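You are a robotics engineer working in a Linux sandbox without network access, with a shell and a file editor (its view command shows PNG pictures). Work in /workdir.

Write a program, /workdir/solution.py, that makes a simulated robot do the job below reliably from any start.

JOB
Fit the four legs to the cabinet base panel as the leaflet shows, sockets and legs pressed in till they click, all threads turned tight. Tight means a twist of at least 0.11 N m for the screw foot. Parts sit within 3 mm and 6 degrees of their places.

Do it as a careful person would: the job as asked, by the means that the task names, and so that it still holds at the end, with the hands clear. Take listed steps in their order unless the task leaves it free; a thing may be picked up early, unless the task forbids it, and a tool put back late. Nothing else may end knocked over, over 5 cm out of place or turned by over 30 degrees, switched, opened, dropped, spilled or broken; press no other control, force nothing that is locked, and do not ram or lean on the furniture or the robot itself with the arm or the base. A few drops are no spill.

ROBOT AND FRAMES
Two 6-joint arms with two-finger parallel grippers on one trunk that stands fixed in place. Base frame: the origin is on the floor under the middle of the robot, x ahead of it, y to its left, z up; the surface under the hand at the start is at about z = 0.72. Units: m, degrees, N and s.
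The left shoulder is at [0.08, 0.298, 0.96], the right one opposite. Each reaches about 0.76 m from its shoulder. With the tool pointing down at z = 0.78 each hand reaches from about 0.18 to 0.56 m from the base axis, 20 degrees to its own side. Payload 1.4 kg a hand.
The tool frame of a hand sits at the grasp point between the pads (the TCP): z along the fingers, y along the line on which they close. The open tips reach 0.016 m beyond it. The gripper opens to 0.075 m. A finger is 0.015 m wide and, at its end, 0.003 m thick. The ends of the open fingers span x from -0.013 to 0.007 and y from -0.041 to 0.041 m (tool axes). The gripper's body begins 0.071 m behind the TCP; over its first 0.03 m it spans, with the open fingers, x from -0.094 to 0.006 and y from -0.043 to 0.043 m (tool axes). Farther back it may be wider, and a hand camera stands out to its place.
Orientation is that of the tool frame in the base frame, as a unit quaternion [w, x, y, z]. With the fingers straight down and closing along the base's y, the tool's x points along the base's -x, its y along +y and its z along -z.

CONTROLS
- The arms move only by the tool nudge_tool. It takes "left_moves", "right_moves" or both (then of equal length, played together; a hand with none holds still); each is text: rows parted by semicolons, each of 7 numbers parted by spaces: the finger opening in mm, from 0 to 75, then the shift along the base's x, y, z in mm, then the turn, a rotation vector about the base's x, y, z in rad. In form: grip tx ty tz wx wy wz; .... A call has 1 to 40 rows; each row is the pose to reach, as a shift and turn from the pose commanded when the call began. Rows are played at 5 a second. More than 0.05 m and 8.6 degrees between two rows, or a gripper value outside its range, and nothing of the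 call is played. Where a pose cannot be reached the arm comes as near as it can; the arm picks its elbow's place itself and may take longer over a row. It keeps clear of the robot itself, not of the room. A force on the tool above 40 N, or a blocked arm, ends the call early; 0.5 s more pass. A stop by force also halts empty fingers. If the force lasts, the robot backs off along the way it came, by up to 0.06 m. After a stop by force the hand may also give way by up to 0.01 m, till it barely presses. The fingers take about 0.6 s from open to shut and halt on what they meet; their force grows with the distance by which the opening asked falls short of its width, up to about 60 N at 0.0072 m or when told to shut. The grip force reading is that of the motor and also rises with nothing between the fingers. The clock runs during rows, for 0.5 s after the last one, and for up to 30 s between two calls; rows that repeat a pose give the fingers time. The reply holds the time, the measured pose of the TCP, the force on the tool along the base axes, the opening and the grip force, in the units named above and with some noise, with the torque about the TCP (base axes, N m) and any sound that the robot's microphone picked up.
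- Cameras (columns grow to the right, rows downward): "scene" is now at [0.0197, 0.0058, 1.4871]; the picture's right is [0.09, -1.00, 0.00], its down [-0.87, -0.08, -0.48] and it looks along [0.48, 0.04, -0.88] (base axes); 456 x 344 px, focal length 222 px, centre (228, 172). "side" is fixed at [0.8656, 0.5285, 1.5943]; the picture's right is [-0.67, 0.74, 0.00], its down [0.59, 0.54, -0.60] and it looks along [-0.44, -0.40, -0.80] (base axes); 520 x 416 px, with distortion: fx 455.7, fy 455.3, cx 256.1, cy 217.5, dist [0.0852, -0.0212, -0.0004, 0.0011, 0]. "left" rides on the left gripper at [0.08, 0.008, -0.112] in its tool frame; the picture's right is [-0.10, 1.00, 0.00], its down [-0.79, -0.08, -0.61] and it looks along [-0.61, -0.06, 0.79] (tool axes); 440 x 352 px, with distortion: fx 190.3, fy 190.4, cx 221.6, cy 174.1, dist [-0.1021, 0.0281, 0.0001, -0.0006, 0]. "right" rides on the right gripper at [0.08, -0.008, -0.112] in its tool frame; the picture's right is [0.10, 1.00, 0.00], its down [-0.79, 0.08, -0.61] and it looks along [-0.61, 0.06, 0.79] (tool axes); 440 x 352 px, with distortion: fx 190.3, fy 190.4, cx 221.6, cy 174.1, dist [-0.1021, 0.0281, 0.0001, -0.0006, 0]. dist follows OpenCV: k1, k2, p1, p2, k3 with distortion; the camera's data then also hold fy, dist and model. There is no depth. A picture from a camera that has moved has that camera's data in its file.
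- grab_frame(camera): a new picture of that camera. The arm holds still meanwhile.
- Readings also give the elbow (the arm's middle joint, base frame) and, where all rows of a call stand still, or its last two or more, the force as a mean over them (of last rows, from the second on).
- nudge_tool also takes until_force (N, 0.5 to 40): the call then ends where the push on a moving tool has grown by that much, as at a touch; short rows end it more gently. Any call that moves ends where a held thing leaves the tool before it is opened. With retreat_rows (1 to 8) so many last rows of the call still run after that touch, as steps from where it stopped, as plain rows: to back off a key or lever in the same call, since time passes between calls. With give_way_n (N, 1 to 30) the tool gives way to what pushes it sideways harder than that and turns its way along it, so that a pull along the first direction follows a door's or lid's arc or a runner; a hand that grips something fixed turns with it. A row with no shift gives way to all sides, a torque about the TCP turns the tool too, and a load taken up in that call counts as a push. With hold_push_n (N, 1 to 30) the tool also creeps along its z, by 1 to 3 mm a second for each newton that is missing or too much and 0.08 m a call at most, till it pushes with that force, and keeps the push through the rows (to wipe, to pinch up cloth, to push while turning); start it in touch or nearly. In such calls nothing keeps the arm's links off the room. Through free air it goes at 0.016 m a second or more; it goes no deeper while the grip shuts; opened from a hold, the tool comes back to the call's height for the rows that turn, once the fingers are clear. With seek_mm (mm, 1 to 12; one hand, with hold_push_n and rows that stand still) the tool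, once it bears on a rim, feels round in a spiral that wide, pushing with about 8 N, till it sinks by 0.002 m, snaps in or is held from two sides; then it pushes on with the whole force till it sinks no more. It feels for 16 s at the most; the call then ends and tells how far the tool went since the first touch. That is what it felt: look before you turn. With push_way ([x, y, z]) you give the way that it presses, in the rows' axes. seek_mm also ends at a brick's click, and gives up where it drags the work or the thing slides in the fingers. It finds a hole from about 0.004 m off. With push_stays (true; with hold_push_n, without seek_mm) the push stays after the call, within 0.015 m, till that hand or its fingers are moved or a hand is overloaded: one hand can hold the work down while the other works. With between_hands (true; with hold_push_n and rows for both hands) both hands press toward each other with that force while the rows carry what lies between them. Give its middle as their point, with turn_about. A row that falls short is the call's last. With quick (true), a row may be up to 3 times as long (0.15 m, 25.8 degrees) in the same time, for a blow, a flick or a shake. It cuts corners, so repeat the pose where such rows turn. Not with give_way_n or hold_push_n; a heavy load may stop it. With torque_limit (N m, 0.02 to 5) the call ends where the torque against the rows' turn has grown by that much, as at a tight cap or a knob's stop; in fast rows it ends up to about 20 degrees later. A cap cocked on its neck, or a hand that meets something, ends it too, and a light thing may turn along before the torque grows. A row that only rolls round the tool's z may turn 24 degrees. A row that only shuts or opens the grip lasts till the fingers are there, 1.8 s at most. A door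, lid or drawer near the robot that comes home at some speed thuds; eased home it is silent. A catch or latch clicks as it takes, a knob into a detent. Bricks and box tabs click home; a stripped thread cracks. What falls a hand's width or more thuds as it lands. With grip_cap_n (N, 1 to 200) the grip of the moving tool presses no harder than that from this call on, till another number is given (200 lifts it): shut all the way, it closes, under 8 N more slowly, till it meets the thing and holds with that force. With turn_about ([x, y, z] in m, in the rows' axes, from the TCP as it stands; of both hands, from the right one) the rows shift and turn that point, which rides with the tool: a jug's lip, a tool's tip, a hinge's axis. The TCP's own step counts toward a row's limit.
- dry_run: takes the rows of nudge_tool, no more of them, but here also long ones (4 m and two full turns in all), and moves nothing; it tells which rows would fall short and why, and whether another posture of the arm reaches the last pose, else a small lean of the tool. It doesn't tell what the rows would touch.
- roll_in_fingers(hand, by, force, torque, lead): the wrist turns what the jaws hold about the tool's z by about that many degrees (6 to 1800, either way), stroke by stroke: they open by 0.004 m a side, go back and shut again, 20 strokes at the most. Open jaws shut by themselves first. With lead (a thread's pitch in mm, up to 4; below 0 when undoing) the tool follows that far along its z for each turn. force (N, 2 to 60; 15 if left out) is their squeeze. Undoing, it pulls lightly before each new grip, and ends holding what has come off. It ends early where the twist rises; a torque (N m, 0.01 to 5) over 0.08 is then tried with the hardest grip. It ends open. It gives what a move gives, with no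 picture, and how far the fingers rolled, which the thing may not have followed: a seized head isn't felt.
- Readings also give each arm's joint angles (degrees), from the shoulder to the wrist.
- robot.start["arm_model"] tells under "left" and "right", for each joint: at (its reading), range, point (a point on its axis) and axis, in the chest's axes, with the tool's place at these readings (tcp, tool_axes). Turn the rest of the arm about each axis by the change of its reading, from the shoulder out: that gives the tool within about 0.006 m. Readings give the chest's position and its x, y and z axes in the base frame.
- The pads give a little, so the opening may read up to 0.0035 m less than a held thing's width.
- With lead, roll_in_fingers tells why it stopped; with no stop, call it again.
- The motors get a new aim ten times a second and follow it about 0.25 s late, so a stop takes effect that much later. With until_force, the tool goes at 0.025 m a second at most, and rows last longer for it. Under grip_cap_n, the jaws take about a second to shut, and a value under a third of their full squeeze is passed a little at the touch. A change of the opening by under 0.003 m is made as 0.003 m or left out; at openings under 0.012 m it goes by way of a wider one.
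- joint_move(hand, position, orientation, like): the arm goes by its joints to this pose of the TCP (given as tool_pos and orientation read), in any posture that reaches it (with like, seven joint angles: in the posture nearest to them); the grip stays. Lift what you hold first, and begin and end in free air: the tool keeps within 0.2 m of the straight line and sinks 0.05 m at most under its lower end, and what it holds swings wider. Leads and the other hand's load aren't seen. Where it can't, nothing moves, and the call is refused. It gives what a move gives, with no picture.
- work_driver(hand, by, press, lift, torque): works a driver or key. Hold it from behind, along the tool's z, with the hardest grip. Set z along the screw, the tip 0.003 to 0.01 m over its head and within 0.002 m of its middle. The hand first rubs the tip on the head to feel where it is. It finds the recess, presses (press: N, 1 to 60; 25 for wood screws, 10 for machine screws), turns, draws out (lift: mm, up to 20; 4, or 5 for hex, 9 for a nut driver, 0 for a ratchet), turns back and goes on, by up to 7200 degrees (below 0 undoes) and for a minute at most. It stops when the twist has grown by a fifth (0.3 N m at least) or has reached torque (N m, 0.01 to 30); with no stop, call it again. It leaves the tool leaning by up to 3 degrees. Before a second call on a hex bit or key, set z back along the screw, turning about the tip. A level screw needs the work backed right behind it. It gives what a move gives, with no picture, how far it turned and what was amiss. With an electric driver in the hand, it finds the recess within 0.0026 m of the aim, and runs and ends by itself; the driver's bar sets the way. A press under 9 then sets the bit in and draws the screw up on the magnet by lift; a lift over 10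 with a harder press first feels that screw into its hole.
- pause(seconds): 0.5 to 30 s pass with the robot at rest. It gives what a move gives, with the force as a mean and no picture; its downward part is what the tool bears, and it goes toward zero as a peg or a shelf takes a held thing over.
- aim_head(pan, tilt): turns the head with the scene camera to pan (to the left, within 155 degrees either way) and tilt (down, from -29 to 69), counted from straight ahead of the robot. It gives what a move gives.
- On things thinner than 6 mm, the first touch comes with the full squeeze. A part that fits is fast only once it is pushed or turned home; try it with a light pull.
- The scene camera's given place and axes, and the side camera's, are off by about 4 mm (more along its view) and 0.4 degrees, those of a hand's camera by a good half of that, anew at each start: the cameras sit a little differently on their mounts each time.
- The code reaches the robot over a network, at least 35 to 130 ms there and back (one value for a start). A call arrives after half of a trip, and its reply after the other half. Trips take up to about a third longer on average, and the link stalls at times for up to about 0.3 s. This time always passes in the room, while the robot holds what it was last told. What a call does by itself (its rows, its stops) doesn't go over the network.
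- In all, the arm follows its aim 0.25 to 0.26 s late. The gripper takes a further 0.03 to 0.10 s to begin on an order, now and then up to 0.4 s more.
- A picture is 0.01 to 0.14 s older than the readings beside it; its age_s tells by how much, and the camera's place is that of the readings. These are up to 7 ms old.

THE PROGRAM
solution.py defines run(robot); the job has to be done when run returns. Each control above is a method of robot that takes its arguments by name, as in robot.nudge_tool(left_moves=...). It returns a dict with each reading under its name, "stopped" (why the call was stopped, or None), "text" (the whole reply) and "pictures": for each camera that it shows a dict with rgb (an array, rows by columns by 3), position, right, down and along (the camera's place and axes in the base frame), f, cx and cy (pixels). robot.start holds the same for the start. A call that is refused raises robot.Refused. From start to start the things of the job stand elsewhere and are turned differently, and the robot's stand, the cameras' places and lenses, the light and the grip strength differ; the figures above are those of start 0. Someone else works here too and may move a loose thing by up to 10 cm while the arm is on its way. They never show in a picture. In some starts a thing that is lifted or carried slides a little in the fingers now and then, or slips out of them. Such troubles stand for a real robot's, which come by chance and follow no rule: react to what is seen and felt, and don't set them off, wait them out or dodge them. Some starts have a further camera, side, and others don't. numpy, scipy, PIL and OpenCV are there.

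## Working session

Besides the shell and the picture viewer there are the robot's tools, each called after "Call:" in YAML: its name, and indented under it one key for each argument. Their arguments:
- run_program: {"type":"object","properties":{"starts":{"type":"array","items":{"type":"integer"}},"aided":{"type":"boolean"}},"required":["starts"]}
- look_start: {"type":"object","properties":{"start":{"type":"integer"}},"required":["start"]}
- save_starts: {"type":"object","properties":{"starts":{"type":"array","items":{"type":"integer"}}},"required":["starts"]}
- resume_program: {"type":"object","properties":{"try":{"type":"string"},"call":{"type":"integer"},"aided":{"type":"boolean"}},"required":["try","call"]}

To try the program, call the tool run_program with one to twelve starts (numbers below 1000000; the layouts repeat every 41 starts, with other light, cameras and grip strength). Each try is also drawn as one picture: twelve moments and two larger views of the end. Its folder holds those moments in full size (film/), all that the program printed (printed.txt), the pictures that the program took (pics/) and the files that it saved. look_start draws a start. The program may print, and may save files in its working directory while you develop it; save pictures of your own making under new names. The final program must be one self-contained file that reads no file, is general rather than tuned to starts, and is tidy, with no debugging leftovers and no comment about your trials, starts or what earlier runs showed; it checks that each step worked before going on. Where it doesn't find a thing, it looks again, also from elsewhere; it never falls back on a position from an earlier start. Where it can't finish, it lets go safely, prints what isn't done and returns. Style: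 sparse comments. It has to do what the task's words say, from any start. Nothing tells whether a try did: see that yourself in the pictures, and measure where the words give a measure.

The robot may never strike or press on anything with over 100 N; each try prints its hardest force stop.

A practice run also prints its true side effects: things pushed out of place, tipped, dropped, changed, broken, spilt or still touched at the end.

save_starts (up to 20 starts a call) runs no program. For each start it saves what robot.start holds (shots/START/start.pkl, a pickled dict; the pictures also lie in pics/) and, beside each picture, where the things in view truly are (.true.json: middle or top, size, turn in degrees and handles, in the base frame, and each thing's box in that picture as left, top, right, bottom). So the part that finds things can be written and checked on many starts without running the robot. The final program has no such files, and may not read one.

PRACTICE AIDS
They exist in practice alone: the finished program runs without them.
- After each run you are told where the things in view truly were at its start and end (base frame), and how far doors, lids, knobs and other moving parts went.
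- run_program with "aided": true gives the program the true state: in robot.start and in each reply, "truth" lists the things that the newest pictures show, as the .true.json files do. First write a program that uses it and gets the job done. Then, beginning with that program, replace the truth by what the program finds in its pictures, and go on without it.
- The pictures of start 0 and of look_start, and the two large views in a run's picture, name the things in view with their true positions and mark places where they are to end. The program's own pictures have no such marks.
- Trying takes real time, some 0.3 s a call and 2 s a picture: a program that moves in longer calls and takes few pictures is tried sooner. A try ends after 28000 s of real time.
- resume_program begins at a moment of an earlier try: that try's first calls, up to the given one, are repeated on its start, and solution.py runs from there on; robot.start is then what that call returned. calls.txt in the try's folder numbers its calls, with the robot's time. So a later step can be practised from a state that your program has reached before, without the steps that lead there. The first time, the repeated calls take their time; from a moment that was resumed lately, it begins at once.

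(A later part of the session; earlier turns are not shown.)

```bash
cd /workdir && cat src/a_geom.py src/b_shapes.py src/c_view.py
```

```text
"""Fit four sockets, four legs and four screw feet to the cabinet base panel."""
from itertools import permutations

import cv2
import numpy as np

RAD = np.pi / 180
UP = np.array([0.0, 0.0, 1.0])


# ---------------------------------------------------------------- geometry

def unit(v):
    return v / np.maximum(np.linalg.norm(v, axis=-1, keepdims=True), 1e-12)


def dot(a, b):
    return (a * b).sum(-1)


def turn(w):
    """Rotation matrices of rotation vectors."""
    w = np.asarray(w, float)
    angle = np.linalg.norm(w, axis=-1)[..., None, None]
    k = np.cross(np.eye(3), unit(w)[..., None, :])
    return np.eye(3) + np.sin(angle) * k + (1 - np.cos(angle)) * (k @ k)


def rotvec(R):
    return cv2.Rodrigues(np.ascontiguousarray(R[:3, :3]))[0].ravel()


def frame(R=np.eye(3), p=(0.0, 0.0, 0.0)):
    R, p = np.asarray(R, float), np.asarray(p, float)
    T = np.zeros(np.broadcast_shapes(R.shape[:-2], p.shape[:-1]) + (4, 4))
    T[..., :3, :3], T[..., :3, 3], T[..., 3, 3] = R, p, 1
    return T


def shift(x=0.0, y=0.0, z=0.0):
    return frame(p=np.stack(np.broadcast_arrays(x, y, z), -1))


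def spin(angle, axis=2):
    return frame(turn(np.multiply.outer(angle, np.eye(3)[axis])))


def swing(w, point):
    """Turn by the rotation vector w about a point."""
    R = turn(w)
    return frame(R, point - (R @ np.asarray(point)[..., None])[..., 0])


def inv(T):
    R = np.swapaxes(T[..., :3, :3], -1, -2)
    return frame(R, -(R @ T[..., :3, 3:])[..., 0])


def rotate(T, P):
    return np.asarray(P, float) @ np.swapaxes(T[..., :3, :3], -1, -2)


def carry(T, P):
    P = np.asarray(P, float)
    return rotate(T, P) + (T[..., None, :3, 3] if P.ndim > 1 else T[..., :3, 3])


def nudged(T, x):
    """T shifted by x[:3] and turned in place by x[3:], both in the outer axes."""
    return frame(turn(x[..., 3:]) @ T[..., :3, :3], T[..., :3, 3] + x[..., :3])


def gap(A, B):
    """The six numbers that nudge A onto B."""
    return np.r_[B[:3, 3] - A[:3, 3], rotvec(B[:3, :3] @ A[:3, :3].T)]


def angle_between(a, b):
    return np.arccos(np.clip(dot(unit(a), unit(b)), -1, 1))


def leaning(axis):
    """The least rotation that takes z onto the axis."""
    side = np.cross(UP, axis) + [1e-9, 0, 0]
    return turn(unit(side) * angle_between(UP, axis)[..., None])


def from_quaternion(q):
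    q = unit(np.asarray(q, float))
    return turn(unit(q[1:]) * 2 * np.arctan2(np.linalg.norm(q[1:]), q[0]))


def ring(n):
    a = np.arange(n) * 2 * np.pi / n
    return np.stack([np.cos(a), np.sin(a), 0 * a], 1)


def ball_of_axes(step, most):
    """Directions about step apart, up to the angle most from upright."""
    out = [UP[None]]
    for lean in np.arange(step, most + 1e-6, step):
        around = ring(max(1, round(2 * np.pi * np.sin(lean) / step)))
        out.append(np.sin(lean) * around + np.cos(lean) * UP)
    return np.vstack(out)


class Solid:
    """A cylinder (half has one number) or box (two) between two heights of its own frame."""

    def __init__(self, half, low, high, at=(0.0, 0.0), flare=0.0):
        self.round, self.flare = np.isscalar(half), flare
        self.half = np.array([half, half] if self.round else half, float)
        self.middle = np.array([*at, (low + high) / 2])
        self.size = np.r_[self.half, (high - low) / 2]

    def distance(self, P):
        d = np.abs(P - self.middle)
        if self.round:
            d = np.stack([np.hypot(d[..., 0], d[..., 1]), d[..., 2]], -1) - self.size[1:]
        else:
            d = d - self.size
        return np.linalg.norm(np.maximum(d, 0), axis=-1) + np.minimum(d.max(-1), 0)

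    def hides(self, P, eye, slack=0.0):
        """Whether the solid, shrunk by slack, lies between the points and the eye."""
        o, d, size = P - self.middle, eye - P + 1e-12, self.size - slack
        a, b = (-size - o) / d, (size - o) / d
        near = np.maximum(np.minimum(a, b).max(-1), 0)
        far = np.minimum(np.maximum(a, b).min(-1), 1)
        if self.round:
            o, d = o[..., :2], d[..., :2]
            dd = dot(d, d)
            mid = -dot(o, d) / dd
            reach = mid ** 2 - (dot(o, o) - size[0] ** 2) / dd
            root = np.sqrt(np.maximum(reach, 0))
            near, far = np.maximum(near, mid - root), np.minimum(far, mid + root)
        return near < far

    def corners(self):
        around = ring(16) if self.round else np.array([[1, 1, 0], [1, -1, 0], [-1, -1, 0], [-1, 1, 0]])
        return np.vstack([(around + s * UP) * self.size for s in (-1, 1)]) + self.middle


# ---------------------------------------------------------------- arm model

class Chain:
    """Closed-form kinematics. Joints: heading, shoulder, elbow, pitch, side bend, roll."""

    LIMITS = np.array([[-140, -80, 30, -84, -80, -114], [140, 110, 170, 84, 80, 114]]) * RAD

    def __init__(self, model, chest):
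        point, axis = np.array(model['point']), unit(np.array(model['axis']) + 1e-12)
        at, tcp, axes = np.array(model['at']) * RAD, np.array(model['tcp']), np.array(model['tool_axes'])
        self.base = np.array([point[0, 0], point[0, 1], point[1, 2]]) + chest
        self.offset = np.linalg.norm((point[1] - point[0])[:2])
        upper, fore = point[3] - point[1], point[4] - point[3]
        self.upper, self.fore = np.linalg.norm(upper), np.linalg.norm(fore)
        self.crook = at[3] - angle_between(upper, fore)
        wrist = point[5] + axis[5] * dot(point[6] - point[5], axis[5])
        self.neck = np.linalg.norm(wrist - point[4])
        self.reach = axes @ (tcp - wrist) * [1, 0, 1]

    def forward(self, q):
        """Tool pose, and a point and the axis of each joint."""
        head, shoulder, elbow, pitch, bend, roll = np.moveaxis(q, -1, 0)[..., None]
        out = np.concatenate([np.cos(head), np.sin(head), 0 * head], -1)
        side = np.cross(UP, out)

        def way(a):
            return np.sin(a) * out + np.cos(a) * UP

        s = self.base + self.offset * out
        e = s + self.upper * way(shoulder)
        f = e + self.fore * way(shoulder + elbow - self.crook)
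        d = way(shoulder + elbow + pitch)
        w = f + self.neck * d
        z = np.cos(bend) * d + np.sin(bend) * side
        x0 = np.cross(side, d)
        x = np.cos(roll) * x0 + np.sin(roll) * np.cross(z, x0)
        R = np.stack([x, np.cross(z, x), z], -1)
        points = np.stack([self.base + 0 * s, s, e, f, w, w], -2)
        axes = np.stack([UP + 0 * s, side, side, side, -x0, z], -2)
        return frame(R, w + R @ self.reach), points, axes

    def inverse(self, T):
        R = T[..., :3, :3]
        x, z = R[..., 0], R[..., 2]
        w = T[..., :3, 3] - R @ self.reach - self.base
        out = unit(w * [1, 1, 0])
        side = np.cross(UP, out)
        slope = np.arctan2(-dot(z, out), -z[..., 2]) + np.pi
        r = dot(w, out) - self.offset - self.neck * np.sin(slope)
        h = w[..., 2] - self.neck * np.cos(slope)
        cos = (r * r + h * h - self.upper ** 2 - self.fore ** 2) / (2 * self.upper * self.fore)
        fold = np.arccos(np.clip(cos, -1, 1))
        shoulder = np.arctan2(r, h) - np.arctan2(self.fore * np.sin(fold), self.upper + self.fore * np.cos(fold))
        elbow = fold + self.crook
        x0 = np.cross(side, np.sin(slope)[..., None] * out + np.cos(slope)[..., None] * UP)
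        roll = np.arctan2(dot(x, np.cross(z, x0)), dot(x, x0))
        return np.stack([np.arctan2(w[..., 1], w[..., 0]), shoulder, elbow, slope - shoulder - elbow,
                         np.arcsin(np.clip(dot(z, side), -1, 1)), roll], -1)

    def slack(self, q):
        """Angle to the nearest joint limit; below zero the pose is out of reach."""
        return np.minimum(q - self.LIMITS[0], self.LIMITS[1] - q).min(-1)

    def gravity(self, T, points, axes):
        """Rough weight moment at each joint, N m."""
        centres = [(points[..., 1, :] + points[..., 2, :]) / 2, (points[..., 2, :] + points[..., 3, :]) / 2,
                   points[..., 3, :], points[..., 4, :], carry(T, [-0.03, 0, -0.1])]
        moment = 0
        for k, (weight, centre) in enumerate(zip((13, 10, 5, 4, 8), centres)):
            lever = np.cross(centre[..., None, :] - points, -UP)
            moment = moment + weight * dot(lever, axes) * (np.arange(6) <= k + 1)
        return moment


# ---------------------------------------------------------------- shapes

# How an edge shows: weights of the rise in (grey, red less blue) going outward; zeros for either way.
ANY, DARK_INSIDE, DARK_OUTSIDE, WOOD_INSIDE = (0, 0), (1, 0), (-1, 0), (-0.4, -1)


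def loop(points, z, cap, hole=False):
    """Samples of a closed rim: place, tangent, the normals of its two faces, and whether it rims a hole."""
    P = points + z * UP
    tangent = unit(np.roll(P, -1, 0) - np.roll(P, 1, 0))
    wall = np.cross(tangent, UP) * (-1 if hole else 1)
    return P, tangent, np.tile(cap * UP, (len(P), 1)), wall, np.full(len(P), hole)


def rounded_box(a, b, corner, step):
    fine = ring(720)[:, :2]
    path = np.sign(fine + 1e-9) * [a - corner, b - corner] + corner * fine
    path = np.vstack([path, path[:1]])
    along = np.r_[0, np.cumsum(np.linalg.norm(np.diff(path, axis=0), axis=1))]
    at = np.linspace(0, along[-1], round(along[-1] / step), endpoint=False)
    return np.stack([np.interp(at, along, path[:, 0]), np.interp(at, along, path[:, 1]), 0 * at], 1)


class Shape:
    """A rigid thing with its origin in the middle of its top face and z up."""

    def __init__(self, name, solids, rims, outline):
        self.name, self.solids, self.outline = name, solids, outline
        self.rims = [np.concatenate(column) for column in zip(*rims)]
        self.corners = np.vstack([s.corners() for s in solids])
        self.surface = np.vstack([np.linspace(*np.split(s.corners(), 2), int(s.size[2] / 0.008) + 2).reshape(-1, 3) for s in solids])
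        self.length = -self.corners[:, 2].min()
        self.middle = -self.length / 2 * UP
        self.radius = np.linalg.norm(self.corners - self.middle, axis=1).max()

    def distance(self, P):
        return np.min([s.distance(P) for s in self.solids], 0)

    def hides(self, P, eye, slack=0.0):
        return np.any([s.hides(P, eye, slack) for s in self.solids], 0)

    def edges(self, eye):
        """Edge samples seen from eye (..., 3): place, tangent, outward direction, style and weight."""
        eye = eye[..., None, :]
        P, tangent, cap, wall, hole = (a + np.zeros(eye.shape[:-2] + a.shape) for a in self.rims)
        top = dot(cap, unit(eye - P)) > 0.08
        seen = np.where(hole > 0, top, top | (dot(wall, eye - P) > 0))
        bulge = wall + cap * (1 - hole[..., None])
        for s in (s for s in self.solids if s.round and s.size[2] > 0.004):
            n = max(2, round(2 * s.size[2] / 0.0025))
            heights = s.middle + np.outer((np.arange(n) + 0.5) / n * 2 - 1, UP) * s.size
            toward = (eye - s.middle) * [1, 1, 0]
            cos = np.minimum(s.size[0] / np.linalg.norm(toward + 1e-9, axis=-1, keepdims=True), 1)
            for side in (-1, 1):
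                out = cos * unit(toward) + side * np.sqrt(1 - cos ** 2) * np.cross(UP, unit(toward)) + 0 * heights
                flank = heights + (s.size[0] + s.flare * (s.middle[2] + s.size[2] - heights[:, 2:])) * out
                P, tangent = np.concatenate([P, flank], -2), np.concatenate([tangent, UP - s.flare * out], -2)
                bulge, hole = np.concatenate([bulge, out], -2), np.concatenate([hole, 0 * out[..., 0]], -1)
                seen = np.concatenate([seen, (cos < 1)[..., 0] & np.ones(n, bool)], -1)
        ray = unit(eye - P)
        across = np.cross(tangent, ray)
        outward = unit(across) * np.where(dot(across, bulge) < 0, -1, 1)[..., None]
        seen &= ~self.hides(P + 0.0004 * outward * (1 - hole[..., None]) + 0.001 * ray, eye, 0.0003)
        rim = (hole == 0) & ~self.hides(P + 0.001 * outward - 0.2 * ray, eye)
        style = np.where((hole > 0)[..., None], DARK_OUTSIDE, np.where(rim[..., None], self.outline, ANY))
        weight = seen * np.linalg.norm(across, axis=-1) * np.where(rim | (hole > 0), 1, 0.5)
        return P, tangent, outward, style, weight


CUP, CUP_BORE, CUP_DEPTH, PLATE_UNDER, DOWEL = 0.0203, 0.0174, 0.0236, 0.0276, 0.016
TUBE, TUBE_BORE, LEG_LENGTH = 0.016, 0.0125, 0.085
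DISC, DISC_THICK, STEM, FOOT_LENGTH = 0.024, 0.012, 0.010, 0.034


def make_shapes():
    plate = rounded_box(0.0278, 0.0228, 0.0082, 0.0025)
    dowels = [(-DOWEL, 0), (DOWEL, 0)]
    socket = Shape(
        'socket',
        [Solid(CUP, -CUP_DEPTH, 0, flare=0.03), Solid((0.028, 0.018), -PLATE_UNDER, -CUP_DEPTH),
         Solid((0.023, 0.023), -PLATE_UNDER, -CUP_DEPTH)] + [Solid(0.004, -0.038, -PLATE_UNDER, at) for at in dowels],
        [loop(CUP * ring(48), 0, 1), loop(CUP_BORE * ring(40), 0, 1, True), loop(plate, -CUP_DEPTH, 1),
         loop(plate, -PLATE_UNDER, -1)] + [loop(0.004 * ring(10) + [*at, 0], -0.038, -1) for at in dowels],
        DARK_INSIDE)
    leg = Shape(
        'leg', [Solid(TUBE, -LEG_LENGTH, 0)],
        [loop(TUBE * ring(38), 0, 1), loop(TUBE_BORE * ring(30), 0, 1, True), loop(TUBE * ring(38), -LEG_LENGTH, -1)],
        ANY)
    lobes = ring(60) * (DISC - 0.0015 * np.abs(np.sin(np.arange(60) * np.pi / 5)))[:, None]
    foot = Shape(
        'foot', [Solid(DISC - 0.001, -DISC_THICK, 0), Solid(STEM, -FOOT_LENGTH, -DISC_THICK)],
        [loop(lobes, 0, 1), loop(lobes, -DISC_THICK, -1), loop(STEM * ring(28), -FOOT_LENGTH, -1)],
        DARK_INSIDE)
    return socket, leg, foot


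SOCKET, LEG, FOOT = make_shapes()


class Slab(Shape):
    """The panel or a parts board, with pairs of dowel holes around the given seats."""

    def __init__(self, name, half, thick, seats, outline):
        self.half, self.seats = np.array(half), np.array([[*s, 0] for s in seats])
        holes = [loop(0.004 * ring(8) + seat + [d, 0, 0], 0, 1, True) for seat in self.seats for d in (-DOWEL, DOWEL)]
        super().__init__(name, [Solid(half, -thick, 0)], [loop(rounded_box(*half, 0.0002, 0.006), 0, 1)] + holes, outline)

    def edges(self, eye):
        P, tangent, _, wall, hole = self.rims
        style = np.where(hole[:, None], DARK_OUTSIDE, self.outline)
        straight = np.abs(tangent).max(1) > 0.999
        return P, tangent, wall, style, (hole | straight) * 1.0


PANEL = Slab('panel', (0.18, 0.11), 0.018, [(x, y) for x in (-0.13, 0.13) for y in (-0.062, 0.062)], DARK_OUTSIDE)
BOARD = Slab('board', (0.08, 0.13), 0.027, [(-0.04, -0.088), (0.04, -0.088)], WOOD_INSIDE)
BOARD_SLOTS = [(shape, shift(x, y, z)) for x in (-0.04, 0.04)
               for shape, y, z in ((SOCKET, -0.088, PLATE_UNDER), (FOOT, 0, 0.014), (LEG, 0.088, 0.063))]
HOLE = {SOCKET: 0.0, LEG: 0.019, FOOT: 0.013}

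# In the leaflet's order: a part's top over the panel once it is set in, and how deep it has gone in by then.
SET_HEIGHT = {SOCKET: 0.028, LEG: 0.090, FOOT: 0.113}
ENTRY = {SOCKET: 0.0104, LEG: 0.023, FOOT: 0.011}
WIDTH = {SOCKET: 2 * CUP, LEG: 2 * TUBE, FOOT: 2 * DISC}
LEAD, THREAD_TURNS = 0.003, 3

# A finger in slices, tool axes: z, x of its near and far edge, thickness.
< truncated lines 345-351 >
..., 20, -1))
    edges = []
    for side in (-1, 1):
        for first, last, n, outward in lines:
            P = (np.linspace(first, last, n) / 1000 + [0, opening / 2, 0]) * [1, side, 1]
            edges.append((P, unit(np.gradient(P, axis=0)), np.tile([0, outward * side, 0], (n, 1)),
                          np.tile(DARK_INSIDE, (n, 1)), np.ones(n)))
    return [np.concatenate(column) for column in zip(*edges)]


def finger_slices(opening, side, slices=FINGER):
    return np.array([[[x, side * (opening / 2 + y), z] for x in (near, far) for y in (0, thick)]
                     for z, near, far, thick in slices])


def hand_points(opening):
    """Points that outline the fingers, the hand's body, its camera and the wrist."""
    zs = np.array([0.016, 0.010, 0.004, -0.004, -0.012, -0.022, -0.034, -0.047, -0.060])
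    slices = np.stack([np.interp(-zs, -FINGER[:, 0], FINGER[:, k]) for k in range(4)], 1)
    fingers = np.vstack([finger_slices(opening, side, slices) for side in (-1, 1)])
    between = [fingers[:, :2] * f + fingers[:, 2:] * (1 - f) for f in (0.33, 0.67)]
    body = [[x, y, z] for x in (0.006, -0.025, -0.06, -0.094) for y in (-0.05, -0.017, 0.017, 0.05) for z in (-0.06, -0.09)]
    camera = [[x, y, z] for x in (0.066, 0.104) for y in (-0.024, 0, 0.024) for z in (-0.102, -0.14)] + [[0.035, 0, -0.115]]
    wrist = [0.04 * ring(8) + [-0.044, 0, z] for z in (-0.12, -0.16, -0.2)] + [0.045 * ring(6) + [-0.085, 0, -0.14]]
    return np.vstack([a.reshape(-1, 3) for a in (fingers, *between)] + [body, camera] + wrist)


class Body:
    def __init__(self, shape, pose):
        self.shape, self.pose = shape, pose

    @property
    def middle(self):
        return carry(self.pose, self.shape.middle)

    @property
    def axis(self):
        return self.pose[:3, 2]

    @property
    def surface(self):
        return carry(self.pose, self.shape.surface)

    def distance(self, P):
        T = self.pose
        return self.shape.distance((P - T[:3, 3]) @ T[:3, :3])

    def hides(self, P, eye, slack=0.0):
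        T = self.pose
        return self.shape.hides((P - T[:3, 3]) @ T[:3, :3], (eye - T[:3, 3]) @ T[:3, :3], slack)

    def edges(self, eye):
        T = self.pose
        P, tangent, outward, style, weight = self.shape.edges(carry(inv(T), eye))
        seen = weight > 0.1
        return carry(T, P[seen]), rotate(T, tangent[seen]), rotate(T, outward[seen]), style[seen], weight[seen]


class Part(Body):
    """A body whose pose follows the slab that it rides on, or else the table."""

    def __init__(self, shape, pose, calibration, slab=None, seat=None):
        self.calibration, self.slab, self.seat = calibration, slab, seat
        self.turned, self.fast = 0.0, False
        super().__init__(shape, pose)

    @property
    def base(self):
        return shift(z=self.calibration.table) if self.slab is None else self.calibration.slab(self.slab).pose

    @property
    def pose(self):
        return self.base @ self.local

    @pose.setter
    def pose(self, pose):
        self.local = inv(self.base) @ pose


# ---------------------------------------------------------------- pictures

def camera_pose(picture):
    U, _, V = np.linalg.svd(np.array([picture['right'], picture['down'], picture['along']], float).T)
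    return frame(U @ V, picture['position'])


def sample(image, q):
    flat = q.reshape(-1, q.shape[-2], 2).astype(np.float32)
    out = cv2.remap(image, flat[..., 0], flat[..., 1], cv2.INTER_CUBIC, borderMode=cv2.BORDER_REPLICATE)
    return out.reshape(q.shape[:-1] + image.shape[2:])


class View:
    """A picture with its camera's pose and the part of it that the gripper leaves free."""

    def __init__(self, picture):
        self.rgb = np.asarray(picture['rgb'], np.float32)[..., :3]
        self.grey = self.rgb.mean(2)
        self.tones = np.dstack([self.grey, self.rgb[..., 0] - self.rgb[..., 2]])
        self.focal = np.array([picture['f'], picture.get('fy', picture['f'])], float)
        self.centre = np.array([picture['cx'], picture['cy']], float)
        self.dist = np.array(picture.get('dist', np.zeros(5)), float)
        self.pose = camera_pose(picture)
        self.free = np.zeros(self.grey.shape, np.uint8)
        self.free[3:-3, 3:-3] = 1
        self.held = []

    @property
    def eye(self):
        return self.pose[:3, 3]

    def pixels(self, P):
        c = (P - self.eye) @ self.pose[:3, :3]
        x, y = np.moveaxis(np.clip(c[..., :2] / np.maximum(c[..., 2:], 1e-3), -5, 5), -1, 0)
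        k1, k2, p1, p2, k3 = self.dist
        r2 = x * x + y * y
        f = 1 + r2 * (k1 + r2 * (k2 + r2 * k3))
        return np.stack([x * f + 2 * p1 * x * y + p2 * (r2 + 2 * x * x),
                         y * f + 2 * p2 * x * y + p1 * (r2 + 2 * y * y)], -1) * self.focal + self.centre

    def shows(self, q):
        u, v = np.moveaxis(np.clip(np.round(q), 0, np.array(self.free.shape[::-1]) - 1).astype(int), -1, 0)
        return self.free[v, u] > 0

    def on_level(self, q, z):
        """Where the rays of these pixels meet a level plane."""
        K = np.array([[self.focal[0], 0, self.centre[0]], [0, self.focal[1], self.centre[1]], [0, 0, 1]])
        flat = cv2.undistortPoints(np.asarray(q, float).reshape(-1, 1, 2), K, self.dist)[:, 0]
        ray = rotate(self.pose, np.c_[flat, np.ones(len(flat))])
        return self.eye + ray * (z - self.eye[2]) / np.minimum(ray[:, 2:], -1e-3)

    def cover(self, hulls):
        """Mask of the convex hulls of groups of points."""
        mask = np.zeros_like(self.free)
        for P in hulls:
            cv2.fillConvexPoly(mask, cv2.convexHull(np.round(self.pixels(P) * 8).astype(np.int32)), 1, shift=3)
        return mask

    def cover_body(self, body):
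        return self.cover([carry(body.pose, s.corners()) for s in body.shape.solids])

    def block_gripper(self, tool, opening):
        hulls = [np.array([[x, y, z] for x in (0.004, -0.094) for y in (-0.052, 0.052) for z in (-0.056, -0.1)])]
        for side in (-1, 1):
            slices = finger_slices(opening, side)
            hulls += [np.vstack(pair) for pair in zip(slices, slices[1:])]
        mask = self.cover([carry(tool, P) for P in hulls])
        mask[np.flatnonzero(mask.any(1)).max() - 40:] = 1
        self.free[cv2.dilate(mask, np.ones((5, 5), np.uint8)) > 0] = 0

    def normals(self, P, tangent, outward):
        q = self.pixels(P)
        n = unit(self.pixels(P + 1e-4 * tangent) - q)[..., ::-1] * [1, -1]
        return q, n * np.where(dot(self.pixels(P + 1e-4 * outward) - q, n) < 0, -1, 1)[..., None]

    def visible(self, edges, others):
        keep = self.shows(self.pixels(edges[0]))
        for body in others + self.held:
            keep &= ~body.hides(edges[0] + 0.003 * unit(self.eye - edges[0]), self.eye, -0.0005)
        return [a[keep] for a in edges]

    def match(self, edges, reach):
        """Look across each model edge for the one in the picture."""
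        P, tangent, outward, style, weight = edges
        if not len(P):
            return Match(self, P, P[:, :2], P[:, :2], weight, weight)
        q, n = self.normals(P, tangent, outward)
        step = 0.25 if reach < 5 else 0.75
        span = round(0.75 / step)
        offsets = np.arange(-round(reach / step) - span, round(reach / step) + span + 1) * step
        line = q[:, None] + n[:, None] * offsets[:, None]
        along = (n[:, ::-1] * [1, -1])[:, None]
        profile = sum(sample(self.tones, line + k * along) for k in (-1, 0, 1)) / 3
        rise, offsets = profile[:, 2 * span:] - profile[:, :-2 * span], offsets[span:-span]
        rise = np.where(style.any(1)[:, None], dot(rise, style[:, None]), np.hypot(rise[..., 0], 0.5 * rise[..., 1]))
        rise = rise / (2 + 0.02 * profile[:, span:-span, 0].min(1, keepdims=True))
        inner = rise[:, 1:-1]
        peak = (inner >= rise[:, :-2]) & (inner >= rise[:, 2:]) & self.shows(line[:, span + 1:-span - 1])
        merit = peak * np.sqrt(np.maximum(inner, 0)) * (1 - 0.5 * (offsets[1:-1] / reach) ** 2)
        rows, best = np.arange(len(P)), merit.argmax(1) + 1
        a, b, c = (rise[rows, best + k] for k in (-1, 0, 1))
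        found = offsets[best] + step * np.clip(0.5 * (a - c) / np.minimum(a - 2 * b + c, -1e-6), -1, 1)
        strength = (merit.max(1) > 0) * np.clip(b / 2 - 0.3, 0, 1)
        return Match(self, P, n, q + n * found[:, None], weight, strength)


class Match:
    def __init__(self, view, P, normal, target, weight, strength):
        self.view, self.P, self.normal, self.target = view, P, normal, target
        self.weight, self.strength = weight, strength

    def misses(self, P):
        return dot(self.view.pixels(P) - self.target, self.normal)

    def linear(self, P, pivot, scale):
        """Misses in pixels, their slopes for a nudge of the points about the pivot, and robust weights."""
        miss = self.misses(P)
        slope = np.stack([self.misses(P + 1e-5 * e) - miss for e in np.eye(3)], 1) / 1e-5
        weight = self.weight * self.strength / (1 + (miss / scale) ** 2) ** 2
        return miss, np.c_[slope, np.cross(P - pivot, slope)], weight

    def support(self, scale=0.8):
        """Summed weight of the samples that lie on an edge, and of all of them."""
        on = self.strength * np.exp(-0.5 * (self.misses(self.P) / scale) ** 2)
        return np.array([dot(self.weight, on), self.weight.sum()])


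EDGE_NOISE = 0.9


def close_to(guess, across, height, angle):
    return lambda pose: gap(guess, pose) / [across, across, height, angle, angle, 2 * angle]


def fit_body(body, views, others, prior=None, reaches=(4, 3, 2, 2)):
    """Move the body onto its edges in the views. prior(pose) gives misses in units of their spread."""
    prior = prior or close_to(body.pose, 0.01, 0.01, 20 * RAD)
    for reach in reaches:
        matches = [v.match(v.visible(body.edges(v.eye), others), reach) for v in views]
        local = [carry(inv(body.pose), m.P) for m in matches]
        for scale in (reach / 1.5, reach / 2.5):
            miss = prior(body.pose)
            J = np.stack([prior(nudged(body.pose, 1e-5 * e)) - miss for e in np.eye(6)], 1) / 1e-5
            H, g = J.T @ J + np.diag([1e3] * 3 + [3] * 3), J.T @ miss
            for m, P in zip(matches, local):
                miss, J, w = m.linear(carry(body.pose, P), body.pose[:3, 3], scale)
                H, g = H + J.T @ (J * w[:, None]) / EDGE_NOISE ** 2, g + J.T @ (w * miss) / EDGE_NOISE ** 2
            body.pose = nudged(body.pose, -np.linalg.solve(H, g))
    return support(body, views, others)


def support(body, views, others):
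    return sum(v.match(v.visible(body.edges(v.eye), others), 2).support() for v in views)


def share(held):
    """The part of an outline that was found, given its support."""
    return held[0] / max(held[1], 20)


def true_mount(picture, mount, opening):
    """The camera's pose in the tool frame, corrected by where it sees the fingers."""
    view, (P, *rest) = View(picture), finger_edges(opening)
    view.pose, offset = mount, np.zeros(3)
    for reach in (10, 7, 4, 3, 2):
        match = view.match([P + offset] + rest, reach)
        for scale in (reach / 1.5, reach / 3):
            miss, J, w = match.linear(P + offset, offset, scale)
            J = J[:, :3]
            offset -= np.linalg.solve(J.T @ (J * w[:, None]) + np.eye(3) / 0.004 ** 2, J.T @ (w * miss) + offset / 0.004 ** 2)
    return shift(*-offset) @ mount


def edge_maps(view, blur):
    """For 16 directions, how well each pixel passes for a signed edge, then for an edge of either sign."""
    tones = cv2.GaussianBlur(view.tones, (0, 0), blur)
    gx, gy = (cv2.Sobel(tones, cv2.CV_32F, *d) / 8 for d in ((1, 0), (0, 1)))
    floor = (1 + 0.015 * tones[..., 0]) ** 2
    grey = np.sqrt(gx[..., 0] ** 2 + gy[..., 0] ** 2 + floor)
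    both = np.sqrt(grey ** 2 + 0.25 * (gx[..., 1] ** 2 + gy[..., 1] ** 2))
    signed, either = [], []
    for c, s, _ in ring(16):
        rise = c * gx + s * gy
        signed.append(np.maximum(rise[..., 0] / grey, 0) ** 4)
        either.append((np.hypot(rise[..., 0], 0.5 * rise[..., 1]) / both) ** 4)
    maps = np.array(signed + either, np.float32) - np.repeat([0.25, 0.3], 16).astype(np.float32)[:, None, None]
    return maps * view.free


def search_body(shape, rotations, views, others, middle, extent, keep):
    """Try the shape in all these rotations with its middle around a point; the best distinct poses."""
    steps = [np.arange(-e, e + 1e-6, 0.002) for e in extent]
    places = middle + np.stack(np.meshgrid(*steps), -1).reshape(-1, 3)
    poses = frame(rotations, middle - rotations @ shape.middle)
    total = np.zeros((len(poses), len(places)), np.float32)
    for view in views:
        if not hasattr(view, 'maps'):
            view.maps = edge_maps(view, 1.0)
        scale = view.focal[0] / np.linalg.norm(middle - view.eye)
        cell = max(1, round(0.002 * scale))
        slide = np.round((view.pixels(places) - view.pixels(middle)) / cell).astype(int)
        low, size = slide.min(0), np.ptp(slide, axis=0) + 1
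        P, tangent, outward, style, weight = shape.edges(carry(inv(poses), view.eye))
        best = np.argsort(-weight * (1 + np.arange(weight.shape[1]) % 2), 1)[:, :int((weight > 0).sum(1).max() * 0.6)]
        P, tangent, outward, style, weight = (a[np.arange(len(poses))[:, None], best]
                                              for a in (P, tangent, outward, style, weight))
        P = carry(poses, P)
        q, n = view.normals(P, rotate(poses, tangent), rotate(poses, outward))
        for body in others + view.held:
            if body.distance(middle) < 0.08:
                weight = weight * ~body.hides(P, view.eye, 0.004)
        heading = np.arctan2(n[..., 1], n[..., 0]) + np.pi * (style[..., 0] < 0)
        kind = np.round(heading / (np.pi / 8)).astype(int) % 16 + 16 * ~style.any(-1)
        pad = 40 + int(np.abs(slide).max())
        maps = np.pad(view.maps[:, ::cell, ::cell], ((0, 0), (pad, pad), (pad, pad)))
        windows = np.lib.stride_tricks.sliding_window_view(maps, size[::-1], (1, 2))
        at = np.clip(np.round(q / cell).astype(int) + low + pad, 0, np.array(windows.shape[2:0:-1]) - 1)
        index = (slide[:, 1] - low[1]) * size[0] + slide[:, 0] - low[0]
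        for i, w in enumerate(weight.astype(np.float32)):
            total[i] += (w @ windows[kind[i], at[i, :, 1], at[i, :, 0]].reshape(len(w), -1))[index]
    poses[:, :3, 3] += places[total.argmax(1)] - middle
    found = []
    for i in np.argsort(-total.max(1)):
        if all(unlike(shape, poses[i], other.pose) for other in found):
            found.append(Body(shape, poses[i]))
        if len(found) == keep:
            break
    return found


def unlike(shape, A, B, distance=0.008, angle=20 * RAD):
    twisted = shape is SOCKET and abs(dot(A[:3, 0], B[:3, 0])) < np.cos(1.3 * angle)
    return twisted or np.linalg.norm(A[:3, 3] - B[:3, 3]) > distance or angle_between(A[:3, 2], B[:3, 2]) > angle
```

```bash
cd /workdir && cat src/d_calib.py src/e_arm.py src/f_scan.py
```

```text
# ---------------------------------------------------------------- calibration

class Calibration:
    """One Gaussian estimate of the table's height, the three slabs' places and the errors of head and arms.

    An arm's error is: mount (6), joint offsets (6), sag (6), tool (6) and a rest that fades as it moves (6).
    """

    HEAD, ARMS = slice(10, 16), {'left': slice(16, 46), 'right': slice(46, 76)}
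    REST = np.repeat([0.0008, 0.15 * RAD], 3)
    SHAPES = (PANEL, BOARD, BOARD)

    def __init__(self, table):
        arm = np.r_[np.repeat([0.003, 0.7 * RAD], 3), np.array([0.6, 0.6, 0.8, 3, 3, 3]) * RAD,
                    np.array([0.05, 0.1, 0.15, 0.5, 0.5, 0.5]) * RAD, np.repeat([0.0015, 0.3 * RAD], 3), self.REST]
        spread = np.r_[0.002, np.zeros(9), np.repeat([0.004, 0.4 * RAD], 3), arm, arm]
        self.x, self.cov = np.zeros(76), np.diag(spread ** 2)
        self.x[0] = table
        self.known = [False] * 3

    @property
    def table(self):
        return self.x[0]

    def slab(self, i):
        x, y, yaw = self.x[1 + 3 * i:4 + 3 * i]
        c, s, z = np.cos(yaw), np.sin(yaw), self.table + self.SHAPES[i].length
        return Body(self.SHAPES[i], np.array([[c, -s, 0, x], [s, c, 0, y], [0, 0, 1, z], [0, 0, 0, 1]]))

    def slabs(self):
        return [self.slab(i) for i in range(3) if self.known[i]]

    def loosen(self, i, distance, angle):
        k = np.arange(1 + 3 * i, 4 + 3 * i)
        self.cov[k, k] += np.array([distance, distance, angle]) ** 2

    def place_slab(self, i, place):
        self.x[1 + 3 * i:4 + 3 * i], self.known[i] = place, True
        self.loosen(i, 0.008, 3 * RAD)

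    def fade(self, side, travel):
        k = np.arange(self.ARMS[side].stop - 6, self.ARMS[side].stop)
        keep = np.exp(-travel / 0.15)
        self.x[k] *= keep
        self.cov[k] *= keep
        self.cov[:, k] *= keep
        self.cov[k, k] += (1 - keep ** 2) * self.REST ** 2

    def jolt(self, side, times=2):
        """Allow for the arm having been bent by a load."""
        k = np.arange(self.ARMS[side].stop - 6, self.ARMS[side].stop)
        self.cov[k, k] += (times * self.REST) ** 2

    def true_pose(self, side, chain, read):
        e = self.x[self.ARMS[side]]
        _, points, axes = chain.forward(chain.inverse(read))
        slip = e[6:12] + e[12:18] * chain.gravity(read, points, axes)
        links = swing(axes * slip[..., None], points)
        T = read @ nudged(np.eye(4), e[18:24])
        for i in range(5, -1, -1):
            T = links[..., i, :, :] @ T
        return nudged(shift(*e[:3]) @ swing(e[3:6], chain.base) @ T, e[24:])

    def read_pose(self, side, chain, true):
        read = true
        for _ in range(3):
            read = true @ inv(self.true_pose(side, chain, read)) @ read
        return read

    def arm_slopes(self, side, chain, read, pivot):
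        """How the state nudges the hand about the pivot."""
        def about(points, axes):
            return np.c_[np.cross(axes, pivot - points), axes].T

        _, points, axes = chain.forward(chain.inverse(read))
        R, p, eye, slide = read[:3, :3].T, read[:3, 3], np.eye(3), np.eye(6)[:, :3]
        joints = about(points, axes)
        slopes = np.zeros((6, 76))
        slopes[:, self.ARMS[side]] = np.c_[slide, about(chain.base, eye), joints, joints * chain.gravity(read, points, axes),
                                           slide @ R.T, about(p, R), slide, about(p, eye)]
        return slopes

    def absorb(self, view, locate, slopes, others):
        """Fit the slabs' edges in a view. locate() poses the view from the state. Gives each slab's support."""
        def slab_slopes(i):
            moves = np.zeros((6, 76))
            moves[2, 0] = moves[0, 1 + 3 * i] = moves[1, 2 + 3 * i] = moves[5, 3 + 3 * i] = 1
            moves[:3, 3 + 3 * i] = np.cross(UP, pivot - self.slab(i).pose[:3, 3])
            return moves - slopes

        def matched(i, reach):
            edges = view.visible(self.slab(i).edges(view.eye), others + [self.slab(k) for k in used if k != i])
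            if reach > 5:
                edges = [a[np.abs(carry(inv(self.slab(i).pose), edges[0])[:, :2] / self.SHAPES[i].half).max(1) > 0.99]
                         for a in edges]
            return view.match(edges, reach)

        def descend(start, reaches):
            self.x = start
            for reach in reaches:
                locate()
                matches = {i: matched(i, reach) for i in used}
                local = {i: carry(inv(self.slab(i).pose), matches[i].P) for i in used}
                for scale in (reach / 2, reach / 4):
                    H, g = np.zeros((76, 76)), np.zeros(76)
                    for i, m in matches.items():
                        miss, J, w = m.linear(carry(self.slab(i).pose, local[i]), pivot, scale)
                        J, w = J @ slab_slopes(i), w / max(EDGE_NOISE, scale) ** 2
                        H, g = H + J.T @ (J * w[:, None]), g + J.T @ (w * (J @ (self.x - prior) - miss))
                    cov = np.linalg.solve(np.eye(76) + self.cov @ H, self.cov)
                    self.x = prior + cov @ g
                    locate()
            held = {i: matched(i, 2).support() for i in used}
            return sum(held.values()), held, self.x, (cov + cov.T) / 2

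        prior, pivot = self.x.copy(), view.eye.copy()
        used = [i for i in range(3) if self.known[i]]
        doubt = {}
        for i in used:
            m = matched(i, 2)
            J = m.linear(m.P, pivot, 1)[1] @ slab_slopes(i)
            if len(J) > 10:
                doubt[i] = np.sqrt(np.percentile(dot(J @ self.cov, J), 80))
        used = list(doubt)
        while used:
            widest = np.clip(3 * max(doubt[i] for i in used), 3, 27)
            reaches = [r for r in widest * 0.6 ** np.arange(6) if r > 2.5] + [2, 2]
            best = descend(prior, reaches)
            for k in range(8 if widest > 6 else 0):
                if best[0][0] < 0.7 * best[0][1]:
                    guess = np.random.default_rng(k).multivariate_normal(prior, self.cov, check_valid='ignore')
                    best = max(best, descend(guess, reaches), key=lambda b: b[0][0])
            share = {i: on / (total + 1e-6) for i, (on, total) in best[1].items()}
            worst = min(used, key=share.get)
            if share[worst] > 0.4:
                self.x, self.cov = best[2:]
                locate()
                return {i: best[1].get(i, doubt[i]) for i in doubt}
            used.remove(worst)
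            doubt[worst] = best[1][worst]
        self.x = prior
        locate()
        return doubt


def find_slabs(view, table):
    """Place and heading of the panel and the two boards in a picture of the whole table."""
    def best(shape, tone, taken):
        cell, centre = 0.004, np.array([0.48, 0.0])
        grid = np.stack(np.meshgrid(*[np.arange(-0.8, 0.8, cell)] * 2, indexing='ij'), -1)
        a, b = np.round(shape.half / cell).astype(int)
        found = (-np.inf, None)
        for yaw in np.arange(0, 180, 3) * RAD:
            P = grid @ turn(yaw * UP)[:2, :2].T + centre
            top = sample(tone, view.pixels(np.dstack([P, np.full(P.shape[:2], table + shape.length)])))
            along = [cv2.blur(top, (2 * b - 3, 2)), cv2.blur(top, (2, 2 * a - 3))]
            sides = np.array([np.roll(along[k], -s * (h - 2), k) - np.roll(along[k], -s * (h + 2), k)
                              for k, h in enumerate((a, b)) for s in (-1, 1)])
            score = np.sqrt(np.maximum(sides, 0)).sum(0) + 0.05 * cv2.blur(top, (2 * b, 2 * a))
            score[(np.abs(P - centre) > [0.22, 0.66]).any(-1)] = -np.inf
            for place in taken:
                score[np.linalg.norm(P - place[:2], axis=-1) < 0.17] = -np.inf
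            k = np.unravel_index(score.argmax(), score.shape)
            found = max(found, (score[k], np.r_[P[k], yaw]), key=lambda f: f[0])
        return found[1]

    colour = view.rgb.max(2) - view.rgb.min(2)
    places = [best(PANEL, view.grey - colour, [])]
    for _ in range(2):
        place = best(BOARD, view.tones[..., 1], places)
        if dot(place[:2] - places[0][:2], np.array([-np.sin(place[2]), np.cos(place[2])])) < 0:
            place[2] += np.pi
        places.append(place)
    return places[:1] + sorted(places[1:], key=lambda place: -place[1])


# ---------------------------------------------------------------- arms

class Setback(Exception):
    """A step did not work; the job goes on after a new look."""


OPEN = 0.075
FLIPPED = spin(np.pi, 1)
ROBOT_BED = Body(Shape('bed', [Solid((0.3, 0.46), -0.3, 0)], [loop(ring(4), 0, 1)], ANY), shift(-0.135, 0, 0.875))


def blend(A, B, f):
    return nudged(A, np.multiply.outer(f, gap(A, B)))


def finer(poses, length, angle):
    """The poses after the first, with enough between them to keep to these steps."""
    out = []
    for A, B in zip(poses, poses[1:]):
        d = gap(A, B)
        n = int(max(np.linalg.norm(d[:3]) / length, np.linalg.norm(d[3:]) / angle)) + 1
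        out += list(blend(A, B, np.arange(1, n + 1) / n))
    return out


class Arm:
    def __init__(self, rig, side):
        self.rig, self.side, start = rig, side, rig.robot.start
        self.chain = Chain(start['arm_model'][side], np.array(start['chest position']))
        self.outward = 1 if side == 'left' else -1
        self.given_mount = inv(self.read) @ camera_pose(start['pictures'][side])
        self.mount = true_mount(start['pictures'][side], self.given_mount, self.opening)
        self.grip, self.held, self.parked = OPEN, None, False

    @property
    def read(self):
        return frame(from_quaternion(self.reading('orientation')), self.reading('tool_pos'))

    @property
    def pose(self):
        return self.rig.calibration.true_pose(self.side, self.chain, self.read)

    @property
    def opening(self):
        return self.reading('gripper_width')

    def reading(self, name):
        return np.array(self.rig.last[f'{self.side}_{name}'], float)

    def to_read(self, pose):
        return self.rig.calibration.read_pose(self.side, self.chain, pose)

    def joints(self, pose):
        return self.chain.inverse(self.to_read(pose))

    def strain(self, pose):
        """Cost of a posture, high near the joints' limits and infinite beyond them."""
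        slack = self.chain.slack(self.joints(pose)) / RAD
        return np.where(slack > 0, np.maximum(1 - slack / 25, 0) ** 2 + 3 * np.maximum(1 - slack / 5, 0), np.inf)

    def outline(self):
        points = hand_points(max(self.grip, self.opening))
        return np.vstack([points, self.held.surface]) if self.held else points

    def play(self, reads, grips=None, **options):
        """Run poses (as the arm reads them) as the rows of one call."""
        start = self.read
        grips = np.broadcast_to(self.grip if grips is None else grips, len(reads))
        rows = '; '.join(' '.join(f'{v:.5f}' for v in (1000 * g, *gap(start, T) * np.repeat([1000, 1], 3)))
                         for T, g in zip(reads, grips))
        reply = self.rig.call('nudge_tool', **{f'{self.side}_moves': rows}, **options)
        self.grip, self.parked = float(grips[-1]), False
        moved = gap(start, self.read)
        self.rig.calibration.fade(self.side, np.linalg.norm(moved[:3]) + 0.15 * np.linalg.norm(moved[3:]))
        if self.held and self.opening < 0.75 * WIDTH[self.held.shape]:
            name, self.held = self.held.shape.name, None
            raise Setback(f'the {name} slipped out of the fingers')
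        return reply

    def follow(self, reads, step=0.045, grip=None, **options):
        rows = finer([self.read] + list(reads), step, 8 * RAD)
        while rows:
            reply = self.play(rows[:20], grip, **options)
            if reply['stopped'] or len(rows) <= 20:
                return reply
            rows = finer([self.read] + rows[20:], step + 0.003, 8.4 * RAD)

    def line(self, *poses, **options):
        return self.follow([self.to_read(T) for T in poses], **options)

    def settle(self, pose, within=0.0006):
        for _ in range(4):
            miss = gap(self.pose, pose)
            if np.linalg.norm(miss[:3]) < within and np.linalg.norm(miss[3:]) < 0.5 * RAD:
                break
            self.line(pose, step=0.01)

    def set_grip(self, opening, **options):
        return self.play([self.read], opening, **options)

    def route(self, goal):
        """Joint-space path to the goal that keeps clear of everything, by way of raised postures if need be."""
        def raised(q, k):
            return np.clip(q + np.array([0, -9, 0, 9, 0, 0]) * k * RAD, *self.chain.LIMITS)

        def clearance(q):
            tools = self.rig.calibration.true_pose(self.side, self.chain, self.chain.forward(q)[0])
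            return self.rig.headroom(carry(tools, outline)).min(-1)

        outline = self.outline()
        first, last = self.chain.inverse(self.read), self.joints(goal)
        ends = clearance(np.array([first, last])) - 0.003
        best = (-np.inf, None)
        for a, b in ((0, 0), (1, 0), (0, 1), (1, 1), (2, 1), (1, 2), (2, 2), (3, 3), (4, 4)):
            stops = [first] + [raised(q, k) for q, k in ((first, a), (last, b)) if k] + [last]
            path = np.vstack([np.linspace(p, q, int(np.abs(q - p).max() / (2 * RAD)) + 2)[1:] for p, q in zip(stops, stops[1:])])
            away = np.abs(path[:, None] - [first, last]).max(-1)
            spare = (clearance(path) - np.minimum((ends + 0.04 * away).min(1), 0.025)).min()
            best = max(best, (spare, path), key=lambda option: option[0])
            if spare > 0:
                break
        if best[0] < -0.015:
            raise Setback('no clear way for the hand')
        return self.chain.forward(best[1])[0]

    def travel(self, goal, grip=None):
        for other in self.rig.arms:
            if other is not self:
                other.park()
        path, rows = self.route(goal), [self.read]
        for T, ahead in zip(path, path[1:]):
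            d = gap(rows[-1], ahead)
            if np.linalg.norm(d[:3]) > 0.04 or np.linalg.norm(d[3:]) > 7.9 * RAD:
                rows.append(T)
        reply = self.follow(rows[1:] + [path[-1]], grip=grip)
        if np.linalg.norm(self.pose[:3, 3] - goal[:3, 3]) > 0.02:
            raise Setback(f"the {self.side} hand stopped on its way ({reply['stopped']})")

    def park(self):
        if not self.parked:
            self.parked = True
            try:
                self.travel(shift(*self.chain.base + [0.05, 0.19 * self.outward, 0.04]) @ spin(self.outward * 70 * RAD) @ FLIPPED)
            finally:
                self.parked = True

    def look(self, slab=None):
        """Take a picture and refine the calibration with the slabs in it; the given slab has to be seen well."""
        calibration = self.rig.calibration
        view = View(self.rig.call('grab_frame', camera=self.side)['pictures'][self.side])
        read = view.pose @ inv(self.given_mount)

        def locate():
            view.tool = calibration.true_pose(self.side, self.chain, read)
            view.pose = view.tool @ self.mount
            view.held = [Body(self.held.shape, view.tool @ self.held.pose)] if self.held else []

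        locate()
        view.block_gripper(view.tool, self.opening)
        slopes = calibration.arm_slopes(self.side, self.chain, read, view.eye)
        before = calibration.x.copy(), calibration.cov.copy()
        for doubt in (0.004, 0.012, None):
            view.support = calibration.absorb(view, locate, slopes, self.rig.parts)
            if slab not in view.support or share(view.support[slab]) > (0.6 if doubt else 0.45):
                return view
            if doubt:
                calibration.x, calibration.cov = before[0].copy(), before[1].copy()
                calibration.loosen(slab, doubt, 8 * doubt)
                locate()
        self.rig.unsure = True
        raise Setback(f'the {calibration.SHAPES[slab].name} is not where it was')

    def viewpoint(self, target, distance, earlier, along):
        """Cost and tool pose for seeing a point ahead of the fingertips, from another side than the earlier views."""
        axes = leaning(ball_of_axes(12 * RAD, 48 * RAD))[:, None]
        tools = (frame(axes) @ spin(np.arange(0, 360, 15) * RAD) @ FLIPPED).reshape(-1, 4, 4)
        sight = rotate(tools @ self.mount, unit(np.array([0, -0.42, 1])))
        tools[:, :3, 3] = target - distance * sight - rotate(tools, self.mount[:3, 3])
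        cost = self.strain(tools) + ((angle_between(sight, -UP) - 25 * RAD) / (20 * RAD)) ** 2
        cost += 0.3 * np.abs(self.joints(tools) - self.chain.inverse(self.read))[:, 3:].max(1)
        for view in earlier:
            cost += 4 * np.maximum(1 - angle_between(sight, target - view.eye) / (40 * RAD), 0)
        if along is not None:
            cost += 8 * np.maximum(1 - np.abs(dot(sight, along)) / 0.6, 0)
        best = np.argsort(cost)[:250]
        room = self.rig.headroom(carry(tools[best], self.outline())).min(1)
        cost = np.where(room > 0.02, cost[best], np.inf)
        for body in self.rig.bodies():
            if body.distance(target) > 0.012:
                cost += 3 * body.hides(target + 0 * sight[best], target - distance * sight[best])
        return cost.min(), tools[best[cost.argmin()]]

    def look_at(self, target, distance, earlier=(), along=None, slab=None):
        for farther in (1, 1.15, 1.35, 1.7):
            cost, tool = self.viewpoint(target, distance * farther, earlier, along)
            if np.isfinite(cost):
                self.travel(tool, OPEN)
                return self.look(slab)
        raise Setback('no place to look from')


# ---------------------------------------------------------------- telling things from the table

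def disc(radius):
    return cv2.getStructuringElement(cv2.MORPH_ELLIPSE, (2 * max(1, round(radius)) + 1,) * 2)


def blur(image, size):
    return cv2.GaussianBlur(image.astype(np.float32), (0, 0), size)


def background(tones, surface, spread, scale):
    """The tones of a plain surface as they would be with nothing on it."""
    usual = np.median(tones[surface], 0) if surface.any() else np.zeros(2)
    plain = surface & (np.abs(tones - usual) < [0.4, 0.15]).all(-1)
    for size in (0.06 * scale, 0.035 * scale):
        smooth = usual + blur((tones - usual) * plain[..., None], size) / (blur(plain, size)[..., None] + 1e-6)
        plain &= np.linalg.norm(tones - smooth, axis=-1) < 1.5 * spread
    return smooth


class Scan:
    """A picture read against the bare table and the slabs."""

    def __init__(self, view, calibration):
        self.view, self.table, self.slabs = view, calibration.table, calibration.slabs()
        pixels = np.stack(np.indices(view.grey.shape)[::-1], -1)
        P = self.ground = view.on_level(pixels, self.table).reshape(*view.grey.shape, 3)
        self.scale = view.focal[0] / (1.15 * (view.eye[2] - self.table))
        self.tones = blur(np.dstack([np.log(view.grey + 8), view.tones[..., 1] / (view.grey + 8)]), 0.002 * self.scale)
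        self.from_slabs = np.min([slab.distance(P) for slab in self.slabs], 0)
        panel = self.slabs[0]
        self.region = (view.free > 0) & (np.abs(P[..., :2] - [0.48, 0]) < [0.28, 0.95]).all(-1)
        self.region &= (angle_between(view.eye - P, UP) < 55 * RAD) & ~ROBOT_BED.hides(P, view.eye, -0.01)
        self.region &= (P[..., 0] < carry(panel.pose, PANEL.corners)[:, 0].max() + 0.035) | (np.abs(P[..., 1] - panel.middle[1]) > 0.25)
        self.bare = ~np.any([self.around(view.cover_body(slab), 0.003) for slab in self.slabs], 0)

    def around(self, mask, distance):
        return cv2.dilate(mask.astype(np.uint8), disc(distance * self.scale)) > 0

    def free_area(self):
        """Lines (normal, offset) that bound the plain table top on the left and the right."""
        near = self.region & self.bare & (self.from_slabs < 0.12)
        miss = self.tones - np.median(self.tones[near], 0)
        plain = self.region & ((np.abs(miss + [0.1, 0]) < [0.65, 0.13]).all(-1) | ~self.bare)
        labels = cv2.connectedComponents(cv2.morphologyEx(plain.astype(np.uint8), cv2.MORPH_OPEN, disc(0.012 * self.scale)))[1]
        main = np.bincount(labels[near & (labels > 0)]).argmax()
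        hull = cv2.convexHull(self.ground[labels == main][:, :2].astype(np.float32))
        corners = cv2.approxPolyDP(hull, 0.006, True)[:, 0].astype(float)
        normals = unit(np.roll(corners, -1, 0) - corners)[:, ::-1] * [1, -1]
        normals *= np.sign(dot(normals, corners - corners.mean(0)))[:, None]
        return np.c_[normals, dot(normals, corners)][np.abs(normals[:, 1]) > 0.5]

    def spots(self, area, parts):
        """Strength and place of what may be a part: first the dark things, then those of any tone."""
        view = self.view
        region = self.region & (inside(area, self.ground) > 0.008)
        region &= ~self.around(sum((view.cover_body(part) for part in parts + view.held), 0 * view.free), 0.005)
        holes = [carry(slab.pose, slot[:3, 3] * [1, 1, 0] + HOLE[shape] * ring(16))
                 for slab in self.slabs[1:] for shape, slot in BOARD_SLOTS]
        region &= view.cover(holes) == 0
        miss = self.tones - background(self.tones, region & self.bare, 0.06, self.scale)
        dark = region * np.clip(-miss[..., 0] - 1.5 * np.abs(miss[..., 1]), 0, 1)
        shade = np.where(miss[..., 0] < 0, 0.7 * np.exp(-self.from_slabs / 0.02), 0)
        odd = (region & self.bare) * (np.linalg.norm(miss, axis=-1) - shade - 0.04)
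        for slab, spread in zip(self.slabs, (0.08, 0.25, 0.25)):
            top = region & ~self.around(view.cover([carry(slab.pose, slab.shape.corners[4:])]) == 0, 0.003)
            miss = self.tones - background(self.tones, top, spread, self.scale)
            odd[top] = 0.7 * (np.linalg.norm(miss, axis=-1) - spread)[top]
        return (self.peaks(blur(dark, 0.011 * self.scale) / 0.35),
                self.peaks(blur(np.clip(odd, 0, 0.3), 0.016 * self.scale) / 0.05))

    def peaks(self, score):
        found = []
        for row, column in np.argwhere((score >= cv2.dilate(score, disc(0.025 * self.scale))) & (score > 1)):
            place = self.view.on_level([column, row], self.table + 0.022)[0]
            for slab in self.slabs:
                above = self.view.on_level([column, row], slab.pose[2, 3] + 0.018)[0]
                if (np.abs(carry(inv(slab.pose), above)[:2]) < slab.shape.half).all():
                    place = above
            found.append((score[row, column], place))
        return sorted(found, key=lambda spot: -spot[0])


def inside(area, P):
    return (area[:, 2] - P[..., :2] @ area[:, :2].T).min(-1)
```

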